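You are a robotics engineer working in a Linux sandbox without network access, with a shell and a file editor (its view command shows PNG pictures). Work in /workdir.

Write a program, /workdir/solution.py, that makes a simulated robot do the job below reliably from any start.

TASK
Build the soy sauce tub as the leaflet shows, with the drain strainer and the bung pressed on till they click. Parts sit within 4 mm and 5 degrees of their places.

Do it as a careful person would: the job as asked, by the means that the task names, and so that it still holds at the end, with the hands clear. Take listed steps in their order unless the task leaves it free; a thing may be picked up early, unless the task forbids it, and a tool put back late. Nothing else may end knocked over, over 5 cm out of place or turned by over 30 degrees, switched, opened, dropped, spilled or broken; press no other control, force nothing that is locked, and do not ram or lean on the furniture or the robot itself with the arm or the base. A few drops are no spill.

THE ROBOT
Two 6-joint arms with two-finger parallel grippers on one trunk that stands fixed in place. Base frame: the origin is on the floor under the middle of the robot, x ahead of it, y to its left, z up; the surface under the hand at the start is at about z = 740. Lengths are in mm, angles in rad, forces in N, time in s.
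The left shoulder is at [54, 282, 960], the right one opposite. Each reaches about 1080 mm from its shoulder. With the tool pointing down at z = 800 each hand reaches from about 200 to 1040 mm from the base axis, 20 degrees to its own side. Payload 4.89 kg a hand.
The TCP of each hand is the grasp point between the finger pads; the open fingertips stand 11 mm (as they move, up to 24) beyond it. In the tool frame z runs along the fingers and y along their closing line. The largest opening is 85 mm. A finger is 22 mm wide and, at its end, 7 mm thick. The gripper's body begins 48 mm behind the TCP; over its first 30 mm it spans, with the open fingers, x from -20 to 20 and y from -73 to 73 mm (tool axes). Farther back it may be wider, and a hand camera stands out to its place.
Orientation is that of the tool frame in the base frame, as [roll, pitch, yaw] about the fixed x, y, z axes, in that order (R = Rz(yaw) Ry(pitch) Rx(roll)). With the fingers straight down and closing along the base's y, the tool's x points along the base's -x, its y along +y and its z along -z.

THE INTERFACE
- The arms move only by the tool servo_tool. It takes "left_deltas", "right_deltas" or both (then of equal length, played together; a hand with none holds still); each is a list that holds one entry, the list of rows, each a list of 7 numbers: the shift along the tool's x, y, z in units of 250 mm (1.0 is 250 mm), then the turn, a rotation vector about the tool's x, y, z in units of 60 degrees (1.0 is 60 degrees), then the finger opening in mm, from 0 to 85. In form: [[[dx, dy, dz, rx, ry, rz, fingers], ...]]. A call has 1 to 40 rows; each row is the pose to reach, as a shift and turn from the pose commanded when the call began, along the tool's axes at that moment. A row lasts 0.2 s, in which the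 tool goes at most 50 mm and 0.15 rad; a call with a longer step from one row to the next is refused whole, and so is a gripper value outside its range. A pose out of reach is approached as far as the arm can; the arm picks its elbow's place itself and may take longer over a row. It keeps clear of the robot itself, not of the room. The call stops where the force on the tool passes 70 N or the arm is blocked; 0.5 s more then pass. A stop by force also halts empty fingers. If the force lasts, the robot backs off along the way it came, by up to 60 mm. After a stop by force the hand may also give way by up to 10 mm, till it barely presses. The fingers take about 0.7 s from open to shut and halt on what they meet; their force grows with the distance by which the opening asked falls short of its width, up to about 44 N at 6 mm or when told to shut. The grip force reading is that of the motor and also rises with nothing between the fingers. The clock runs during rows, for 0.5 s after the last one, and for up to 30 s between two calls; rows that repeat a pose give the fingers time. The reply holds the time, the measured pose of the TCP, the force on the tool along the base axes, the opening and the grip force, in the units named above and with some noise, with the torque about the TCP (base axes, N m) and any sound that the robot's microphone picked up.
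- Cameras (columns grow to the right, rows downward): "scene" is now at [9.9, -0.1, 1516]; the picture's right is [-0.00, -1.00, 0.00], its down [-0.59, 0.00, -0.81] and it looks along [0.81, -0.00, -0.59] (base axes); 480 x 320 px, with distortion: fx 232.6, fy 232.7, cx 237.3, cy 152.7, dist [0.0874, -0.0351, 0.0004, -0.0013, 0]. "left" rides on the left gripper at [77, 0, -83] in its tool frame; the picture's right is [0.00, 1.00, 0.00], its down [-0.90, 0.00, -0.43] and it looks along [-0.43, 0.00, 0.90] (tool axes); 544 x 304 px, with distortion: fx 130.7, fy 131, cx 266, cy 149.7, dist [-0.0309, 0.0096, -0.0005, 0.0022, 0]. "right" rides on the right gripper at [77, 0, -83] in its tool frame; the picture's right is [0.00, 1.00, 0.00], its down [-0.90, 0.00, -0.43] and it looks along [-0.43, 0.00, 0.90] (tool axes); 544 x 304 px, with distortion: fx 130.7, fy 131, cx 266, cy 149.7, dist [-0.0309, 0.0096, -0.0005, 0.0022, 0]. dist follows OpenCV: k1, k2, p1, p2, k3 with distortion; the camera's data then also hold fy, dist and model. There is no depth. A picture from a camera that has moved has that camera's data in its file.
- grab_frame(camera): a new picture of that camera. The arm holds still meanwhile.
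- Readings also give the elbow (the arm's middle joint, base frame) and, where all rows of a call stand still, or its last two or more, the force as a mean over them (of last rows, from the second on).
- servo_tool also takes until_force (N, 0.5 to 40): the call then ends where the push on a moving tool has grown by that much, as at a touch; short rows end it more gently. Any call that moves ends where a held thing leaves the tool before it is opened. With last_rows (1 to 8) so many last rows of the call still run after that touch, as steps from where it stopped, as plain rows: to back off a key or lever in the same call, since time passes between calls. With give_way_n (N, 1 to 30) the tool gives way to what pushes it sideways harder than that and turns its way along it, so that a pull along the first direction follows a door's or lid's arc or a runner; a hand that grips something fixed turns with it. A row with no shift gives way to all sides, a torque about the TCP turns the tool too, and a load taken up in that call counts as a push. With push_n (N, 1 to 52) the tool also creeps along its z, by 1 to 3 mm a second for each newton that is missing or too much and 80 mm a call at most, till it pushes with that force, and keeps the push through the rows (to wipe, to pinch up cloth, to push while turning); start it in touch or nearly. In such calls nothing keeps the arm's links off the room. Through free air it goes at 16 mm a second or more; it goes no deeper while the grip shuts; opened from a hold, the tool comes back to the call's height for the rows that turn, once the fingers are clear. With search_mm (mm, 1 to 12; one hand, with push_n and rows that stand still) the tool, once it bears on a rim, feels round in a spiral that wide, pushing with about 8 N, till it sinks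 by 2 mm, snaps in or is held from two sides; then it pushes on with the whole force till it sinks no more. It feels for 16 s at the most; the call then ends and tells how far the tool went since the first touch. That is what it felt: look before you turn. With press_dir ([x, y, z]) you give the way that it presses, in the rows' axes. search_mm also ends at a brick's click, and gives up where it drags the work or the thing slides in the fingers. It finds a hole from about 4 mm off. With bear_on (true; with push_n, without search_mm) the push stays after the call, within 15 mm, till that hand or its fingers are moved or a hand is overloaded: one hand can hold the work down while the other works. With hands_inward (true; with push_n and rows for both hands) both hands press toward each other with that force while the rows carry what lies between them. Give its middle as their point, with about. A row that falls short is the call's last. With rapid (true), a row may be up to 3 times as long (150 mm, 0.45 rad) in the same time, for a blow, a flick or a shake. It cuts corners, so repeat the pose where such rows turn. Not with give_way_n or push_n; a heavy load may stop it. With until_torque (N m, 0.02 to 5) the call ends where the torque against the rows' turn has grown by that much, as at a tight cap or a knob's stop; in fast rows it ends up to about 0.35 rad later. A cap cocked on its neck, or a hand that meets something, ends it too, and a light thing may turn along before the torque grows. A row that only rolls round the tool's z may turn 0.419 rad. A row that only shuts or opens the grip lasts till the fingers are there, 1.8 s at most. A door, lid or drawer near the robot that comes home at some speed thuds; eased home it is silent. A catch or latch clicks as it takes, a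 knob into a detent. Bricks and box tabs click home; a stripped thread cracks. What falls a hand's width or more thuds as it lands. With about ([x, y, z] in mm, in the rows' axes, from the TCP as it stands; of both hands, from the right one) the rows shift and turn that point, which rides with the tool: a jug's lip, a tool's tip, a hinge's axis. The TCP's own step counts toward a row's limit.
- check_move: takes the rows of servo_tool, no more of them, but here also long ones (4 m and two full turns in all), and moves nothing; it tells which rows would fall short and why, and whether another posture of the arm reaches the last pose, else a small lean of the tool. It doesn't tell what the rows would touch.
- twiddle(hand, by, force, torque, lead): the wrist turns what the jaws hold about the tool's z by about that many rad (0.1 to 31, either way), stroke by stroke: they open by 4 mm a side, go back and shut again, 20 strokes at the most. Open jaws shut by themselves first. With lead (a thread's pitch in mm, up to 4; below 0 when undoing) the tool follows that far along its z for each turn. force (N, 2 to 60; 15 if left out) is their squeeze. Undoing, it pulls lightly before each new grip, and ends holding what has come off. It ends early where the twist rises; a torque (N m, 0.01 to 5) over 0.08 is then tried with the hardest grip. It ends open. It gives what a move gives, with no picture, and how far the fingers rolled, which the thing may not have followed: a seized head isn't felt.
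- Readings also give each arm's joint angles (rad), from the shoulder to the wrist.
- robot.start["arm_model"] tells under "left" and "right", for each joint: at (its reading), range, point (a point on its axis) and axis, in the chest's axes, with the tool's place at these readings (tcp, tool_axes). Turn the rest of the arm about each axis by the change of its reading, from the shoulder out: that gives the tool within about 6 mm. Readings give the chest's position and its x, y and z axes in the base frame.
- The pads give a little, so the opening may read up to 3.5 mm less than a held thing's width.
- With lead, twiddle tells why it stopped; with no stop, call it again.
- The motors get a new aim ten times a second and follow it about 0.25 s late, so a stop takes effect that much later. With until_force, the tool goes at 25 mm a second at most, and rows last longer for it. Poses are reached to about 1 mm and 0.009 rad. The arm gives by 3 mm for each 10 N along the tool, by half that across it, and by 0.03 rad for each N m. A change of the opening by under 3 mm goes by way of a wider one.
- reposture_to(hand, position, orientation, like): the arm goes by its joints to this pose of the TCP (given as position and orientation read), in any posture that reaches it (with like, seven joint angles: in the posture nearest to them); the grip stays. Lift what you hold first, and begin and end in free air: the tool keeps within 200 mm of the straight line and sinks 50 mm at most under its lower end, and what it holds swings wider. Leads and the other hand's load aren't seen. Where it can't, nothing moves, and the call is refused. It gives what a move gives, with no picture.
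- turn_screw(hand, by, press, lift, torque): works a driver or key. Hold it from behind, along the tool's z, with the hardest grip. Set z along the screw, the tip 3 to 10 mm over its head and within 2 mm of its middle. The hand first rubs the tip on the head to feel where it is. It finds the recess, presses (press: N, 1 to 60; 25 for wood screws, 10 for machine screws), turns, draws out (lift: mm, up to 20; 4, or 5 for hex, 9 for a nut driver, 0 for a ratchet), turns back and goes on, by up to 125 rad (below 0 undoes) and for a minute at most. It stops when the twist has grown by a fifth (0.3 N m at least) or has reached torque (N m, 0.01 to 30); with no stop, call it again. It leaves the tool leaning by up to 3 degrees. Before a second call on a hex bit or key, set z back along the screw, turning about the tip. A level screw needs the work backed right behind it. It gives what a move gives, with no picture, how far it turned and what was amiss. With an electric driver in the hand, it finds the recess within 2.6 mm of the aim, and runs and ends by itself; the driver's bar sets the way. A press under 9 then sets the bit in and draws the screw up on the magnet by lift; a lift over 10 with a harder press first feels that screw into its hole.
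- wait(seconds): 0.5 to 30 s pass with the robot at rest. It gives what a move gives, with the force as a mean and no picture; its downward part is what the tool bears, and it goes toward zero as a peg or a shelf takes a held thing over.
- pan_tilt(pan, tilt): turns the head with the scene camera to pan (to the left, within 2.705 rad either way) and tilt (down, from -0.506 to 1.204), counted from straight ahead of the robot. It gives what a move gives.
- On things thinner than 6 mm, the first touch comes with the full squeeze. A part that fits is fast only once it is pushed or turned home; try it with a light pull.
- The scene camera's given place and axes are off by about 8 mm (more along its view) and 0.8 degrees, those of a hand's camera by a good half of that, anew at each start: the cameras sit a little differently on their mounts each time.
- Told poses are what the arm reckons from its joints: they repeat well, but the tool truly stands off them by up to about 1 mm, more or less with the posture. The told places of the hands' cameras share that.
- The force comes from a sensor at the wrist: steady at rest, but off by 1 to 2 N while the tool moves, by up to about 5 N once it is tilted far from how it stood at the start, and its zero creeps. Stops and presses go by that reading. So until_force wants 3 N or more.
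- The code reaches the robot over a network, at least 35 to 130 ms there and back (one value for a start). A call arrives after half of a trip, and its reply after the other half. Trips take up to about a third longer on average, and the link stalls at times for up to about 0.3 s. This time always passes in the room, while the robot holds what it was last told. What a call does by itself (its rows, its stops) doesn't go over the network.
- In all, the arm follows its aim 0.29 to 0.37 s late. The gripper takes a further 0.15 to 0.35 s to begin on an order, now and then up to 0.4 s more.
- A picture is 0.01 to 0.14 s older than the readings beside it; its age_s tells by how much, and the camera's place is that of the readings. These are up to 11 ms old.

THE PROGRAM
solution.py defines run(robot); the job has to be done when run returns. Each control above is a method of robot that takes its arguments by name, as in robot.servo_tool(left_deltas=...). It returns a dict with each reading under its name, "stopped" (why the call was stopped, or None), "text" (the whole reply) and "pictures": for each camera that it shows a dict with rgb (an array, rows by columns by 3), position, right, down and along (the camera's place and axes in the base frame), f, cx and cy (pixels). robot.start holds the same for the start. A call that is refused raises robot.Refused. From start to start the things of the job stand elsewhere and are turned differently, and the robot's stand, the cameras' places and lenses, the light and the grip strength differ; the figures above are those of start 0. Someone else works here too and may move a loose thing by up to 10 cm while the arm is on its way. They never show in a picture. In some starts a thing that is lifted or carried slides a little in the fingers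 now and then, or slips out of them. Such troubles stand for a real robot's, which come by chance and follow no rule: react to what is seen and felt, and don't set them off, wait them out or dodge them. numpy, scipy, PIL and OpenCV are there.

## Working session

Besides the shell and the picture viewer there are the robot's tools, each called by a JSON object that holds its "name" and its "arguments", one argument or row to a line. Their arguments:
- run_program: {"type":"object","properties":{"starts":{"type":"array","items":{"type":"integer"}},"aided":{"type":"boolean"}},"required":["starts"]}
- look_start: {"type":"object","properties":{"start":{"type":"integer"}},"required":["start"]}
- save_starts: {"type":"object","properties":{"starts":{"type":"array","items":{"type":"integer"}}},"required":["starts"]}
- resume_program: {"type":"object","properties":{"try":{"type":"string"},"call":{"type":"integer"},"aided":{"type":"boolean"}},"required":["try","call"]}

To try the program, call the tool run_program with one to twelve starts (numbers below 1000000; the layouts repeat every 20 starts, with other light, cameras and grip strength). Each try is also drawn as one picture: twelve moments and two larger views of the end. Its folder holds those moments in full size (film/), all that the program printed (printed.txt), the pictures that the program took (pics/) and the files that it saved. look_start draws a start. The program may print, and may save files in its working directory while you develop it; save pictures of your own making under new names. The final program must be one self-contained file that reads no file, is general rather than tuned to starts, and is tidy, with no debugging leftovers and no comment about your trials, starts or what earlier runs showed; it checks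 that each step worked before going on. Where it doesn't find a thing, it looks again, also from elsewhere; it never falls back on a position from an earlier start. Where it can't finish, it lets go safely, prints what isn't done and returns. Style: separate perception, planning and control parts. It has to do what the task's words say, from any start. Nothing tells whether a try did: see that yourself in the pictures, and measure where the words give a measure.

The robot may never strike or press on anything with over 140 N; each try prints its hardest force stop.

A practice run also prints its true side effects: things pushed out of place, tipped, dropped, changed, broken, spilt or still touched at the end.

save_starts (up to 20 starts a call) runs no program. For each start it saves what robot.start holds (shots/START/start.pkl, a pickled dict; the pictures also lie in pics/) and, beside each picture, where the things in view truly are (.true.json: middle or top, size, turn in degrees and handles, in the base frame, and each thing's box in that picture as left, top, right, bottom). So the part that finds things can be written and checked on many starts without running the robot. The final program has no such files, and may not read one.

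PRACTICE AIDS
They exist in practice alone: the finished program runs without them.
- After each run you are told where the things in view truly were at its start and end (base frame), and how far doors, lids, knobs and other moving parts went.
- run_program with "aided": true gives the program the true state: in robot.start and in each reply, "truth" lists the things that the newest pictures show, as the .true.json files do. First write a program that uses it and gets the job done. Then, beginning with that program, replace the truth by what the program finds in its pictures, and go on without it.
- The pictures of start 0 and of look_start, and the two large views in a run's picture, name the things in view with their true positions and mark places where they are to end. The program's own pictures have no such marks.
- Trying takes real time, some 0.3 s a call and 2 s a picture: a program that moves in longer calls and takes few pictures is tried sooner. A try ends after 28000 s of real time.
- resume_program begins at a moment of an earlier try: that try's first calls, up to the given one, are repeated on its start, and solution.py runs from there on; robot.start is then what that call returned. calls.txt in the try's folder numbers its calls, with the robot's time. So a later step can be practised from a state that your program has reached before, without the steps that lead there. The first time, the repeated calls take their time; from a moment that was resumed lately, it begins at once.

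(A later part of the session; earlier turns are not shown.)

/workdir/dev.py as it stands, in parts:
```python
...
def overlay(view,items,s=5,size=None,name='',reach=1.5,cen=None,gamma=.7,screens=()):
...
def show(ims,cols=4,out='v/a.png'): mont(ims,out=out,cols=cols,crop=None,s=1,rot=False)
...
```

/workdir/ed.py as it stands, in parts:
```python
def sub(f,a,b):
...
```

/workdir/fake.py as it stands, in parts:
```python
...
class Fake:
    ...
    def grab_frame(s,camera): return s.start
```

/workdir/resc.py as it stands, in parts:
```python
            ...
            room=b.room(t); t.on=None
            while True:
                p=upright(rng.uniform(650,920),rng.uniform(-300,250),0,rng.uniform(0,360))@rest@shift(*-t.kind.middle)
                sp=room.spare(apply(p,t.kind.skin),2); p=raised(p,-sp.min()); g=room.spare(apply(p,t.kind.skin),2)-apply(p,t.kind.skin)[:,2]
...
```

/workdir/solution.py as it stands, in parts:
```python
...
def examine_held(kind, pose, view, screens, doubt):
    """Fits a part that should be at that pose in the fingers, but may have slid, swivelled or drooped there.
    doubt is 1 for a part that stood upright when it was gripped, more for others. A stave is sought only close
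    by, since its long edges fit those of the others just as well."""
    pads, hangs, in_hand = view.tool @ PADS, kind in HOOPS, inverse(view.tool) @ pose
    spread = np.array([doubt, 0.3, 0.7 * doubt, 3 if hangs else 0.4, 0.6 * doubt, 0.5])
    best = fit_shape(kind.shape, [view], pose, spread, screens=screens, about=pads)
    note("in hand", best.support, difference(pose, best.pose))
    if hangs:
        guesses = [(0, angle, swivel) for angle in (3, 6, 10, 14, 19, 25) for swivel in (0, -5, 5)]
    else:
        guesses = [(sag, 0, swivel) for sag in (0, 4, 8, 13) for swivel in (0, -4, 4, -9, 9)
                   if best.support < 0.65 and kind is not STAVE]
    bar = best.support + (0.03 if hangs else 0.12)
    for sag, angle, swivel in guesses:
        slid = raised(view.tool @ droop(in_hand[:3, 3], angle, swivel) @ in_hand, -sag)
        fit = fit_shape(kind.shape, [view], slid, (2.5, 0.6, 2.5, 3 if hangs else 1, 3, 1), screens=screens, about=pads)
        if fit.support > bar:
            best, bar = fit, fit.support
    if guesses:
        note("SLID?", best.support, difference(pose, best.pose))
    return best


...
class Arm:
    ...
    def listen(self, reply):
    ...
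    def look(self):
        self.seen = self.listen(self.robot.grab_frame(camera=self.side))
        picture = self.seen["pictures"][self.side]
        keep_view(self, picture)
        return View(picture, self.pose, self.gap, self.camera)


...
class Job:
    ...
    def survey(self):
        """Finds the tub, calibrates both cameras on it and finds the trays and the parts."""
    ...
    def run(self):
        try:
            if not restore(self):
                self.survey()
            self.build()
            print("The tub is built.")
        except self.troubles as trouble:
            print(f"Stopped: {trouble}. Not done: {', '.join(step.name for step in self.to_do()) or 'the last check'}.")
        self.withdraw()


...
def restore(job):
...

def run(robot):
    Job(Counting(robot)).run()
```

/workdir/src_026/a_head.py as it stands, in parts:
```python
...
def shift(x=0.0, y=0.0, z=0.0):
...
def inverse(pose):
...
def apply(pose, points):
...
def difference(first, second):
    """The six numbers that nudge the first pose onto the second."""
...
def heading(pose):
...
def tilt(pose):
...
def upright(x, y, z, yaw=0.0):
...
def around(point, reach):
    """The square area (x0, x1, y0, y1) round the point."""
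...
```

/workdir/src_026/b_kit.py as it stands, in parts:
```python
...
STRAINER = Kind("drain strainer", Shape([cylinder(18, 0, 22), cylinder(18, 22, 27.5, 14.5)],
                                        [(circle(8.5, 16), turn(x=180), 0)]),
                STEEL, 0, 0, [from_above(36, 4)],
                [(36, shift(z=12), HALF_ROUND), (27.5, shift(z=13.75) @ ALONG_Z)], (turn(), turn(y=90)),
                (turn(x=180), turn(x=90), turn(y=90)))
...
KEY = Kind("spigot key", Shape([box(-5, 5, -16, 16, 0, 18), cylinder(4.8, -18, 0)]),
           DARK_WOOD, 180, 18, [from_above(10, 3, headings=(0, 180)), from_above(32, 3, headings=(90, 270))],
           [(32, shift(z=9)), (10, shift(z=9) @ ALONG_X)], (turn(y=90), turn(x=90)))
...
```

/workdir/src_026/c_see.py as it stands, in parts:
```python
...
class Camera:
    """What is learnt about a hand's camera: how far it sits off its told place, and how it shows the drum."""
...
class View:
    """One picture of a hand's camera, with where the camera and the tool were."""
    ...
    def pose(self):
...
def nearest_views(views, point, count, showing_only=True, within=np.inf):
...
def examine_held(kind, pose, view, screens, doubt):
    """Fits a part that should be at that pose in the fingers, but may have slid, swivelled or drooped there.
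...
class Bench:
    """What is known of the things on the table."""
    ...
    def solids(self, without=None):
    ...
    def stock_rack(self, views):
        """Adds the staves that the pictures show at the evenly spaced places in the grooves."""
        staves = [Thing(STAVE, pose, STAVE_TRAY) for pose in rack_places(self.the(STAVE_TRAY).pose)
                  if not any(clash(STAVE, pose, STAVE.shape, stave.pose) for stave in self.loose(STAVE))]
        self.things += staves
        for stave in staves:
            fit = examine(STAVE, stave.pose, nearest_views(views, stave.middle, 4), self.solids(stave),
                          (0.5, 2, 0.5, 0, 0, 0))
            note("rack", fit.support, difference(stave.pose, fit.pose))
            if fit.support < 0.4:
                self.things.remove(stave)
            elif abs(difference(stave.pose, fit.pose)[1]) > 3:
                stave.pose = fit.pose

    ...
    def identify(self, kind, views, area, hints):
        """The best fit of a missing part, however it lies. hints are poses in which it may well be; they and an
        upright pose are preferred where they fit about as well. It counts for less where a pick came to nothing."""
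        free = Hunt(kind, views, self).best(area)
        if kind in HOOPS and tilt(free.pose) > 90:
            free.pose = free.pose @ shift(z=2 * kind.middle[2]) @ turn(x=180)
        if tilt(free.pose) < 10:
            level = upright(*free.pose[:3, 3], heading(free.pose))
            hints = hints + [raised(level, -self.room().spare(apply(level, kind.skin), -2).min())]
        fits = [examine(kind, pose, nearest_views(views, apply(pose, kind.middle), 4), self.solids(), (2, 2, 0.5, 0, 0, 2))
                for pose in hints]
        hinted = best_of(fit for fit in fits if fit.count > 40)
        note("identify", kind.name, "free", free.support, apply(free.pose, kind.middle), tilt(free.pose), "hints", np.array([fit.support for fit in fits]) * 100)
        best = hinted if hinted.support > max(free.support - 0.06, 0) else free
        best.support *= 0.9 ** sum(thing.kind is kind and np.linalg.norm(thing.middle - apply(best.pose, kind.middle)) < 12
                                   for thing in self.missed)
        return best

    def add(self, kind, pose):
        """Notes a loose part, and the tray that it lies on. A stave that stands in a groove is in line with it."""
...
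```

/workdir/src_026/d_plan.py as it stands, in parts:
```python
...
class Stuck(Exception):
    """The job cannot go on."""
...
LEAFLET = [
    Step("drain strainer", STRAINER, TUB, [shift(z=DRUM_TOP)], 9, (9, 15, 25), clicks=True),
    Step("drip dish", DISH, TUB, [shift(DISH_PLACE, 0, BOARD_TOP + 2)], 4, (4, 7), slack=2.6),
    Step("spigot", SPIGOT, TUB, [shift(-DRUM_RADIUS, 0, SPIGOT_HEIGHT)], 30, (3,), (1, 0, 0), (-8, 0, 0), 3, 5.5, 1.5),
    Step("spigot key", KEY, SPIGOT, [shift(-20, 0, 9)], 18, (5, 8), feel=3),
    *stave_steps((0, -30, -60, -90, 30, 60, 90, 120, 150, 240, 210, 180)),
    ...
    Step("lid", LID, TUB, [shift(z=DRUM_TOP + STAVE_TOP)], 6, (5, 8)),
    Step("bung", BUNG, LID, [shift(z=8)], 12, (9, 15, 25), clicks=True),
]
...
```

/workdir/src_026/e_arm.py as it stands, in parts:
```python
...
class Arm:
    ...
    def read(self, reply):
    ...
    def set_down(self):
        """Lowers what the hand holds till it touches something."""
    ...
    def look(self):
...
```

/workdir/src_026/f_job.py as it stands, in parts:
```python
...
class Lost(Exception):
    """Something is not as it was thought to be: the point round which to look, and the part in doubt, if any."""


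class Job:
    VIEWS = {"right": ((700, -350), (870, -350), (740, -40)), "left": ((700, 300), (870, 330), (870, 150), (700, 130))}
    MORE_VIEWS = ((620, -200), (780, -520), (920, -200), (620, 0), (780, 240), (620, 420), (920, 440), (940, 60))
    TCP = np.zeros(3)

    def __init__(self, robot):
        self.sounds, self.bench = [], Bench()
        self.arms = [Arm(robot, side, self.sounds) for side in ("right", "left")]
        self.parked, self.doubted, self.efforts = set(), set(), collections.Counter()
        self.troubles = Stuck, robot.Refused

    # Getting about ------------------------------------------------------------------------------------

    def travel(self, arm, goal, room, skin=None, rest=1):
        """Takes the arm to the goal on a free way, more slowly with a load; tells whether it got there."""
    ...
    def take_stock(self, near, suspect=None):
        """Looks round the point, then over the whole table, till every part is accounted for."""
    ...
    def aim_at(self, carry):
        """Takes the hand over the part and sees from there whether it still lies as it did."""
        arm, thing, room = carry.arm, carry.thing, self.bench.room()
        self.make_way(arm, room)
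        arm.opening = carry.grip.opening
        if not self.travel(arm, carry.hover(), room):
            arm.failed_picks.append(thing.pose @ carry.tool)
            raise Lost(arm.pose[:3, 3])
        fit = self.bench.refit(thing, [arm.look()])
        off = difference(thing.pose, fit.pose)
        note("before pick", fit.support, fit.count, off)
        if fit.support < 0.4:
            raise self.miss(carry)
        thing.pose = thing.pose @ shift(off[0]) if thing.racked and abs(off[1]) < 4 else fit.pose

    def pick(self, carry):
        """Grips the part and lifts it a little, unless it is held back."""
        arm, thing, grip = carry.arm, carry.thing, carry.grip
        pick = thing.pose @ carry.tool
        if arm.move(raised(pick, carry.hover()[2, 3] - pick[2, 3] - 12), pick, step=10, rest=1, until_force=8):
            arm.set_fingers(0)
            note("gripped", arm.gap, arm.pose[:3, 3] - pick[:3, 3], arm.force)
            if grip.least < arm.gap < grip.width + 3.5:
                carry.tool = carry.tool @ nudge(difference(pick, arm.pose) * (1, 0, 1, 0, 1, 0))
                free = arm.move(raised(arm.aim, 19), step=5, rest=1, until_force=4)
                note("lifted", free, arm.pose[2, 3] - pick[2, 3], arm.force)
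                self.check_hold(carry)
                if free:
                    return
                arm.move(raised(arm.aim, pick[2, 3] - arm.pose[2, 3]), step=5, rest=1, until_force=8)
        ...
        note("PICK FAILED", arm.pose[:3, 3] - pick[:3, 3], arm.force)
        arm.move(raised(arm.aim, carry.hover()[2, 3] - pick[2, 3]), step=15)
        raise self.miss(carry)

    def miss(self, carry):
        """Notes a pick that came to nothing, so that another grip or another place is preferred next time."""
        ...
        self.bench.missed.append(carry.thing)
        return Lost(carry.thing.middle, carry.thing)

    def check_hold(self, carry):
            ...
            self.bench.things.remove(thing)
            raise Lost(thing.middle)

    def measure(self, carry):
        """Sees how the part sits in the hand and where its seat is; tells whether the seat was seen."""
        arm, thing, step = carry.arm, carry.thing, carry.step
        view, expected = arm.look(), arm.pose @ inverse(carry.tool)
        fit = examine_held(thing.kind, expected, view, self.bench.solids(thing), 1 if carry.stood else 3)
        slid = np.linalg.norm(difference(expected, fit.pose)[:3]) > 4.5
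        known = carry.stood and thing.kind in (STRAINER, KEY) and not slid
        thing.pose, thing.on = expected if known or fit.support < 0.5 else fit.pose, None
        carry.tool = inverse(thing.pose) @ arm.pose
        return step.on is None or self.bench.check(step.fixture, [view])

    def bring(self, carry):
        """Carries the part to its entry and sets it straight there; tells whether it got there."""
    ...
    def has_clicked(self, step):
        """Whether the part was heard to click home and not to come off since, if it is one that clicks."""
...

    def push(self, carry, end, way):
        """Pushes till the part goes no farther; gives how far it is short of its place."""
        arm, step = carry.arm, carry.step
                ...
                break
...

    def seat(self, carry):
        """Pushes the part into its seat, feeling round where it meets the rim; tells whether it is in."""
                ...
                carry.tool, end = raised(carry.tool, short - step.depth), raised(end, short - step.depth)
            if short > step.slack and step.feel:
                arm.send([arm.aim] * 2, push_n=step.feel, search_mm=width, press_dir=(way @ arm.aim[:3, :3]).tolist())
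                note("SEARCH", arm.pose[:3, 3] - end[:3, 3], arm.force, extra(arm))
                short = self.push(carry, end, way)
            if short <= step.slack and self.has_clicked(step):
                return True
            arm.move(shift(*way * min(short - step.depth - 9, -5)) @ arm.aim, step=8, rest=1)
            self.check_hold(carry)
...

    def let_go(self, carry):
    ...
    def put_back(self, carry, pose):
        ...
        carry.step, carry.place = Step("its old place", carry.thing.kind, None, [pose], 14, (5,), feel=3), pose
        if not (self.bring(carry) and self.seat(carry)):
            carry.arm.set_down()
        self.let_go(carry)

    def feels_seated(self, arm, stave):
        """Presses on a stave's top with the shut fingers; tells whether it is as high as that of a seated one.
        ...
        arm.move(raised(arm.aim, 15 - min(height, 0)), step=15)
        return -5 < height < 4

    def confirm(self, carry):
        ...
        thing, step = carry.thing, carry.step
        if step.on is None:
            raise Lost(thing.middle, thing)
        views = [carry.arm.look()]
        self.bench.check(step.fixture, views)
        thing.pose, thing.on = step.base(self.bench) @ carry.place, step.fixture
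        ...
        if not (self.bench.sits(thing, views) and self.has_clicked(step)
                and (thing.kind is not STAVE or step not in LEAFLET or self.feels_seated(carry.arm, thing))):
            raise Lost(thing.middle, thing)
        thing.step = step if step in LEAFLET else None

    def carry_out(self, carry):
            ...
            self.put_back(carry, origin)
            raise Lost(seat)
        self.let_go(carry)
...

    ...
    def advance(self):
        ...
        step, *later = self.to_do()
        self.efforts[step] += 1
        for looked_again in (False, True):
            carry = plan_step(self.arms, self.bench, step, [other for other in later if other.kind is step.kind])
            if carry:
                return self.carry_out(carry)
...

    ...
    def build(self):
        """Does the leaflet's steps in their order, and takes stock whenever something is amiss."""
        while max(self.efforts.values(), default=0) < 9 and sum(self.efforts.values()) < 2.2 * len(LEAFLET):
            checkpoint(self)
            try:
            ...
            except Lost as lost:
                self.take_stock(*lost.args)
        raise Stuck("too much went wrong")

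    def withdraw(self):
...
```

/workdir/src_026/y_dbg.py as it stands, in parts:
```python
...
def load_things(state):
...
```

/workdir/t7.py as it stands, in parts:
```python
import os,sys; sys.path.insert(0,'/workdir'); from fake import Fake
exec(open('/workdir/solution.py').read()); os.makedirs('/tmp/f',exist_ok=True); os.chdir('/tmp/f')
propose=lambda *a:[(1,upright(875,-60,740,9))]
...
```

```bash
cd /workdir; python - <<'E'
from ed import sub
# the strainer and the key: trust the grip
sub('f_job.py','''        """Sees how the part sits in the hand and where its seat is; tells whether the seat was seen."""
        arm, thing, step = carry.arm, carry.thing, carry.step
        view, expected = arm.look(), arm.pose @ inverse(carry.tool)
        fit = examine_held(thing.kind, expected, view, self.bench.solids(thing), 1 if carry.stood else 3)
        slid = np.linalg.norm(difference(expected, fit.pose)[:3]) > 4.5
        known = carry.stood and thing.kind in (STRAINER, KEY) and not slid
        thing.pose, thing.on = expected if known or fit.support < 0.5 else fit.pose, None
        carry.tool = inverse(thing.pose) @ arm.pose
''','''        """Sees how the part sits in the hand and where its seat is; tells whether the seat was seen. Of an upright
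        strainer or key, the grip tells more than the picture does."""
        arm, thing, step = carry.arm, carry.thing, carry.step
        view, thing.pose, thing.on = arm.look(), arm.pose @ inverse(carry.tool), None
        if not (carry.stood and thing.kind in (STRAINER, KEY)):
            fit = examine_held(thing.kind, thing.pose, view, self.bench.solids(thing), 1 if carry.stood else 3)
            if fit.support >= Bench.SURE:
                thing.pose, carry.tool = fit.pose, inverse(fit.pose) @ arm.pose
''')
sub('d_plan.py','9, (9, 15, 25), clicks=True),','9, (9, 15, 25), slack=7, clicks=True),')
sub('d_plan.py','12, (9, 15, 25), clicks=True),','12, (9, 15, 25), slack=7, clicks=True),')
sub('d_plan.py','18, (5, 8), feel=3),','18, (5, 8), feel=3, slack=7),')
sub('f_job.py','''            if short > step.slack and step.feel:
''','''            if step.feel and not self.is_in(step, short):
''')
sub('f_job.py','''            if short <= step.slack and self.has_clicked(step):
                return True
''','''            if self.is_in(step, short):
                return True
''')
sub('f_job.py','''    def push(self, carry, end, way):
''','''    def is_in(self, step, short):
        return short <= step.slack and self.has_clicked(step)

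    def push(self, carry, end, way):
''')
sub('f_job.py','''        if not (self.bring(carry) and self.seat(carry)):
            carry.arm.set_down()
        self.let_go(carry)
''','''        returned = self.bring(carry) and self.seat(carry)
        if not returned:
            carry.arm.set_down()
        self.let_go(carry)
        if returned:
            self.bench.things.remove(carry.thing)
            self.bench.add(carry.thing.kind, pose)
''')
sub('f_job.py','''        """Takes the hand over the part and sees from there whether it still lies as it did."""''',
'''        """Takes the hand over the part and sees from there whether it still lies as it did. The strainer has to
        fit better than the others, since its steel takes on the colour of the tray."""''')
sub('f_job.py','''        if fit.support < 0.4:
            raise self.miss(carry)
''','''        if fit.support < (0.5 if thing.kind is STRAINER else 0.4):
            raise self.miss(carry, f"The {thing.kind.name} isn't seen where it was")
''')
sub('c_see.py','''        if tilt(free.pose) < 10:
            level = upright(*free.pose[:3, 3], heading(free.pose))
''','''        if tilt(free.pose) < 20:
            level = upright(*apply(free.pose, kind.middle), heading(free.pose)) @ shift(*-kind.middle)
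''')
sub('f_job.py','return -5 < height < 4','return -4 < height < 3')
# setbacks are told
sub('f_job.py','''    """Something is not as it was thought to be: the point round which to look, and the part in doubt, if any."""''',
 '''    """Something is not as it was thought to be: what, the point round which to look, and the part in doubt, if any."""''')
sub('f_job.py','raise Lost(arm.pose[:3, 3])','raise Lost(f"The hand can\'t get over the {thing.kind.name}", arm.pose[:3, 3])')
sub('f_job.py','''step=15)
        raise self.miss(carry)

    def miss(self, carry):''','''step=15)
        raise self.miss(carry, f"The {thing.kind.name} couldn't be picked up")

    def miss(self, carry, what):''')
sub('f_job.py','return Lost(carry.thing.middle, carry.thing)','return Lost(what, carry.thing.middle, carry.thing)')
sub('f_job.py','''            raise Lost(thing.middle)
''','''            raise Lost(f"The {thing.kind.name} slipped out of the hand", thing.middle)
''')
sub('f_job.py','''        if step.on is None:
            raise Lost(thing.middle, thing)
''','''        if step.on is None:
            raise Lost(f"The {thing.kind.name} is laid down for a better grip", thing.middle, thing)
''')
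sub('f_job.py','''self.feels_seated(carry.arm, thing))):
            raise Lost(thing.middle, thing)
''','''self.feels_seated(carry.arm, thing))):
            raise Lost(f"The {thing.kind.name} doesn't sit on its place", thing.middle, thing)
''')
sub('f_job.py','raise Lost(seat)','raise Lost(f"The {thing.kind.name} didn\'t go in and is put back", seat)')
sub('f_job.py','''                    raise Lost(thing.middle, thing)

    def build''','''                    raise Lost(f"The {thing.kind.name} seems to have left its place", thing.middle, thing)

    def build''')
sub('f_job.py','''        while max(self.efforts.values(), default=0) < 9 and sum(self.efforts.values()) < 2.2 * len(LEAFLET):
''','''        while True:
''')
sub('f_job.py','''                self.take_stock(*lost.args)
        raise Stuck("too much went wrong")
''','''                print(f"{lost.args[0]}; looking again.")
                self.take_stock(*lost.args[1:])
''')
sub('f_job.py','''        self.efforts[step] += 1
        for looked_again''','''        self.efforts[step] += 1
        if self.efforts[step] > self.MOST_EFFORT or sum(self.efforts.values()) > self.MOST_EFFORT_IN_ALL:
            raise Stuck("too much went wrong")
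        for looked_again''')
sub('f_job.py','''    TCP = np.zeros(3)
''','''    TCP = np.zeros(3)
    # A carry counts as one effort, and as three where the part has to be put back.
    MOST_EFFORT, MOST_EFFORT_IN_ALL = 9, 45
''')
E
./build.sh; cat dev.py | head -60; grep -n "view" runs/026_start47/log.txt | sed -n '15,28p' | tr '\n' ' '
```

```text
2166 solution.py
import pickle,glob,sys,os
from PIL import Image
from mont import mont
for f in sorted(glob.glob('/workdir/src/[a-y]_*.py')): exec(compile(open(f).read(),f,'exec'))
np.set_printoptions(precision=2,suppress=True,linewidth=170)
MOUNT=np.eye(4); MOUNT[:3,:3]=Rotation.from_matrix(np.array([[0,1,0],[-.903,0,-.4297],[-.4297,0,.903]]).T).as_matrix(); MOUNT[:3,3]=77,0,-83
H2={'right':np.array([1.057, -3.512, 3.21, 0.57*.573, -0.018*.573, -0.492*.573]),'left':np.array([3.736, 2.914, 5.36, 0.144*.573, -0.248*.573, -0.478*.573])}
def cam(m):
    c=Camera(); c.mount_error=m; return c
def V2(n,run='runs/006_start2'):
    p=pickle.load(open(f'{run}/{n}.pkl','rb'))
    side=p.get('side') or ('left' if n.split('_')[0] in('lid','bung','dish','stave') else 'right')
    v=View(p,np.eye(4),p.get('gap',85),cam(H2[side])); v.tool=v.told@inverse(MOUNT); return v
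def overlay(view,items,s=5,size=None,name='',reach=1.5,cen=None,gamma=.7,screens=()):
    E=[(Edges(view,sh,po,reach,screens),po) for sh,po in items]
    uv=np.concatenate([view.project(apply(po,e.points)) for e,po in E])
    if not len(uv): uv=np.concatenate([view.project(apply(po,sh.points)) for sh,po in items])
    c=(uv.min(0)+uv.max(0))/2 if cen is None else view.project(np.array(cen,float))
    if s is None: s=min(np.array(size)/(np.ptp(uv,axis=0)+14))
    size=size or (400,400)
    M=np.array([[-s,0,s*c[0]+size[0]/2],[0,-s,s*c[1]+size[1]/2]])
    im=cv2.warpAffine(view.rgb,M,size,flags=cv2.INTER_CUBIC)
    im=np.ascontiguousarray((255*np.clip(im,0,1)**gamma).astype(np.uint8))
    for e,po in E:
        if not len(e.points): continue
        m=e.misses(inverse(view.pose)@po)
        for q,ok in zip(view.project(apply(po,e.points))@M[:,:2].T+M[:,2],(np.abs(m)<.7)&(e.strength>.05)):
            cv2.circle(im,(int(q[0]*16),int(q[1]*16)),14,(0,255,255) if ok else (255,0,255),-1,cv2.LINE_AA,4)
    cv2.putText(im,name,(3,12),0,.45,(255,0,0),1)
    return im
def show(ims,cols=4,out='v/a.png'): mont(ims,out=out,cols=cols,crop=None,s=1,rot=False)
def fitdims(make,views,x0,spread,reaches=(2.5,2,1.5,1.5,1.2)):
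    """make(x)->(shape,pose); linearised by re-matching nearest points"""
    x=np.array(x0,float); spread=np.array(spread,float)
    for reach in reaches:
        sh,po=make(x); E=[Edges(v,sh,po,reach) for v in views]; W=apply(po,sh.points)
        D=[]
        for k in range(len(x)):
            s2,p2=make(x+1e-4*np.eye(len(x))[k]); W2=apply(p2,s2.points)
            from scipy.spatial import cKDTree
            d,j=cKDTree(W2).query(W); D.append((W2[j]-W)/1e-4*(d<1e-2)[:,None])
        D=np.array(D); xl=x.copy()
        def res(y):
            Wy=W+np.tensordot(y-xl,D,1)
            return np.concatenate([np.sum((e.view.project(Wy[e.index])-e.found)*e.across,1) for e in E])
        x,cov=solve(res,x,spread,np.concatenate([e.weight for e in E]),.5*reach,np.array(x0,float))
    return x,np.sqrt(np.diag(cov))
import json,time
def startviews(st):
    d=pickle.load(open(f'shots/{st}/start.pkl','rb')); out=[]
    for s in ('left','right'):
        v=View(d['pictures'][s],np.eye(4),85,Camera()); v.tool=v.told@inverse(MOUNT); out.append(v)
    return out
def truetub(st):
    t=json.load(open(f'shots/{st%20}/pics/000_scene.true.json'))['things'][0]
    return upright(*t['centre'][:2],740,t['yaw']+90)@shift(36)
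def loadview(f,m):
    p=pickle.load(open(f,'rb')); return View(p,p['tool'],p['gap'],m)
def survey(st):
    r=f'runs/011_start{st}'; S=[];C=[]; tubs=[]
23:  view 14 48.90 56:  view 15 73.50 59:  view 16 82.50 60:  view 17 84.50 61:  view 18 86.60 62:  view 19 88.50 63:  view 20 90.60 67:  view 21 95.30 68:  view 22 99.20 69:  view 23 106.20 74:  view 24 110.30 78:  view 25 120.90 86:  view 26 129.60 91:  view 27 137.50 
```

```bash
cd /workdir; grep -n -A6 "^def RV\|^def loadcp\|^def raw" dev.py | cut -c1-200; cat > /tmp/i47.py <<'E'
import os; os.chdir('/workdir'); exec(open('dev.py').read())
note=lambda *a:print(*a)
b=Bench(); st=pickle.load(open('runs/026_start47/cp0.pkl','rb')); b.things=[t for t in load_things(st) if t.kind is not STRAINER]
def rv(n):
    p=pickle.load(open(f'runs/026_start47/v{n}.pkl','rb')); c=Camera(); vars(c).update(p['camera']); return View(p,p['tool'],p['gap'],c)
V=[rv(n) for n in range(16,24)]
g=b.identify(STRAINER,V[:5],around((895,-443),200),[]); print(g.support,apply(g.pose,STRAINER.middle),tilt(g.pose))
m=apply(g.pose,STRAINER.middle)
f=b.identify(STRAINER,V[5:]+nearest_views(V[:5],m,2),around(m,50),[g.pose]); print(f.support,apply(f.pose,STRAINER.middle),tilt(f.pose))
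ims=[overlay(v,[(STRAINER.shape,f.pose)],s=6,size=(330,330),name=str(n)) for n,v in zip((15,21,22,23),[rv(15)]+V[5:])]
show(ims,cols=4)
E
python /tmp/i47.py
```

```text
69:def RV(run,n):
70-    p=pickle.load(open(f'/workdir/runs/{run}/v{n}.pkl','rb')); c=camof(p['camera']); return View(p,p['tool'],p['gap'],c)
71:def raw(view,cen,s=4,size=(400,400),name='',gamma=.7):
72-    c=view.project(np.array(cen,float)); M=np.array([[-s,0,s*c[0]+size[0]/2],[0,-s,s*c[1]+size[1]/2]])
73-    im=np.ascontiguousarray((255*np.clip(cv2.warpAffine(view.rgb,M,size,flags=cv2.INTER_CUBIC),0,1)**gamma).astype(np.uint8)); cv2.putText(im,name,(3,12),0,.45,(255,0,0),1); return im
74-note=lambda *a:None
75-def fitdims(make,views,x0,spread,reaches=(3,2.5,2,1.5,1.5,1.2),poses=None):
76-    """make(x)->(shape,pose); poses: optional per-view frame"""
77-    from scipy.spatial import cKDTree
--
97:def loadcp(run,k):
98-    st=pickle.load(open(f'/workdir/runs/{run}/cp{k}.pkl','rb')); b=Bench(); b.things=load_things(st)
99-    class A: pass
100-    arms=[]
101-    for side,(aim,op,cam,pk) in zip(('right','left'),st['arms']):
102-        a=A(); a.failed_picks=[]; a.side=side; a.aim=aim; a.opening=op; a.reach=Reach(side); a.camera=camof(cam); arms.append(a)
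103-    return b,arms
identify drain strainer free 0.7001862197392924 [ 894.28 -442.15  765.35] 10.829616229408735 hints [64.34]
0.6433691756272402 [ 894.32 -442.89  763.91] 1.2074182697257333e-06
identify drain strainer free 0.6395348837209303 [ 894.9  -443.11  763.87] 15.552225486395214 hints [68.12 68.12]
0.6812227074235808 [ 895.24 -442.68  762.35] 1.2074182697257333e-06
```

View /workdir/v/a.png

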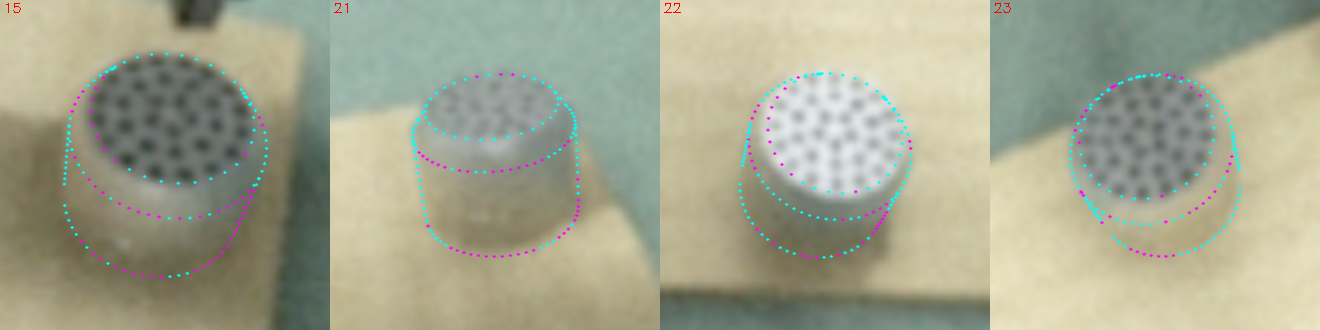

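```bash
cd /workdir; cat > final.py <<'E'
"""writes solution.py from src/ without the development hooks"""
import glob,re,py_compile
s=''.join(open(f).read() for f in sorted(glob.glob('/workdir/src/[a-x]_*.py')))
def rep(a,b):
    global s; assert s.count(a)==1,(a,s.count(a)); s=s.replace(a,b)
rep('    if guesses:\n','')
rep('''        self.seen = self.listen(self.robot.grab_frame(camera=self.side))
        picture = self.seen["pictures"][self.side]
''','''        picture = self.listen(self.robot.grab_frame(camera=self.side))["pictures"][self.side]
''')
rep('''            if not restore(self):
                self.survey()
''','''            self.survey()
''')
s=re.sub(r'(?m)^ +((note|note_stop|keep_view|note_truth|sabotage|checkpoint)\(|self\.log = ).*\n','',s)
s+='\n\ndef run(robot):\n    Job(robot).run()\n'
open('/workdir/solution.py','w').write(s); py_compile.compile('/workdir/solution.py',doraise=True)
print(s.count('\n'),'lines; longest',max(map(len,s.split('\n'))))
E
python final.py; python -m pyflakes solution.py 2>&1 | head; awk 'length>120{print FILENAME": "FNR": "length}' solution.py | wc -l; awk 'length>120{print FNR": "$0}' solution.py; python - <<'E'
import ast,re,builtins
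src=open('/workdir/solution.py').read(); t=ast.parse(src)
defs=set()
for n in ast.walk(t):
    if isinstance(n,(ast.FunctionDef,ast.ClassDef)): defs.add(n.name)
    if isinstance(n,ast.Name) and isinstance(n.ctx,ast.Store): defs.add(n.id)
    if isinstance(n,ast.Attribute) and isinstance(n.ctx,ast.Store): defs.add(n.attr)
    if isinstance(n,ast.arg): defs.add(n.arg)
    if isinstance(n,ast.alias): defs.add(n.asname or n.name)
    if isinstance(n,ast.ExceptHandler) and n.name: defs.add(n.name)
loads={n.id for n in ast.walk(t) if isinstance(n,ast.Name) and isinstance(n.ctx,ast.Load)}|{n.attr for n in ast.walk(t) if isinstance(n,ast.Attribute) and isinstance(n.ctx,ast.Load)}
print('unused',sorted(d for d in defs if d not in loads and not d.startswith('_')))
print('undefined',sorted({n.id for n in ast.walk(t) if isinstance(n,ast.Name) and isinstance(n.ctx,ast.Load)}-defs-set(dir(builtins))))
for f in ast.walk(t):
    if isinstance(f,ast.FunctionDef):
        st={n.id for n in ast.walk(f) if isinstance(n,ast.Name) and isinstance(n.ctx,ast.Store)}|{a.arg for a in f.args.args}
        ld={n.id for n in ast.walk(f) if isinstance(n,ast.Name) and isinstance(n.ctx,ast.Load)}
        u=st-ld-{'_','self'}
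        if u: print(f.name,u)
E
```

```text
2029 lines; longest 127
python3.13: No module named pyflakes
19
318:             slant = np.linalg.norm(np.maximum(0, np.maximum(first.min(0) - second.max(0), second.min(0) - first.max(0))))
435:                   [box(-100, 89, -89.5, 89.5, 0, BOARD_TOP + 0.5), cylinder(DRUM_RADIUS, BOARD_TOP, DRUM_TOP)], spacing=3)
785:     return sorted((view for view in views if distance(view) < within and (not showing_only or view.shows(point[None])[0])),
866:         self.odds = cv2.GaussianBlur(np.log((0.1 + view.likeness(rgb, colour)) / (0.1 + np.maximum(known, 0.2))), None, 0.7)
868:         self.edges = ndimage.gaussian_filter(-np.sum(slope ** 2, -1) / (np.sum(np.abs(slope) ** 2, -1) + 0.06 ** 2), 0.8)
944:         spots = np.vstack([spots + (0, 0, height) for height in (5, 14, 28, 50, 80) if height < self.kind.shape.radius + 15])
951:         poses[:, :3, 3] = random.choice(spots, count, p=weights / weights.sum()) - turns.apply(random.choice(self.body, count))
1116:             for score, pose in propose(kind.shape, kind.colour, raised(kind.laid_out, level), kind.symmetry, views, area, 6):
1134:         fits = [examine(kind, pose, nearest_views(views, apply(pose, kind.middle), 4), self.solids(), (2, 2, 0.5, 0, 0, 2))
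1138:         best.support *= 0.9 ** sum(thing.kind is kind and np.linalg.norm(thing.middle - apply(best.pose, kind.middle)) < 12
1337:     return next((pose for pose in poses if room.allows(arm.reach, [raised(pose, 4), raised(pose, 15)], hand_skin(0), 1)), None)
1353:         self.places = np.array([place @ turn(z=angle) for place in places for angle in range(0, 360, kind.symmetry or 15)])
1404:     return Step("the table", kind, None, [spot @ rest for spot in FREE_SPOTS], 0, (4,), aside=(0, 0, 10 + doubt), feel=0,
1438:         return self.arm.reach.eased(raised(pick, apply(self.thing.pose, self.thing.kind.skin)[:, 2].max() + 14 - lowest))
1510:                 or not at_place.allows(reach, [mouth, blend(mouth, entry, 0.5), entry], hand_skin(grip.width), margin, 1)
1543:     return next(filter(None, (plan_carry(arms, bench, [thing], laying_down(kind, rest, 25), grips) for rest in rests)), None)
1671:         if arm not in self.parked and self.travel(arm, shift(500, 480 * arm.reach.sign, 1020) @ turn(y=180), room, rest=0):
1729:                 views += self.look_at(arm, room, apply(tub, (0, 0, DRUM_TOP)), 90, roll=roll, lean=lean, origin=self.TCP)
1782:             fit = bench.identify(kind, close + nearest_views(views, middle, 2), around(middle, 50), hints + [guess.pose])
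unused []
undefined []
```

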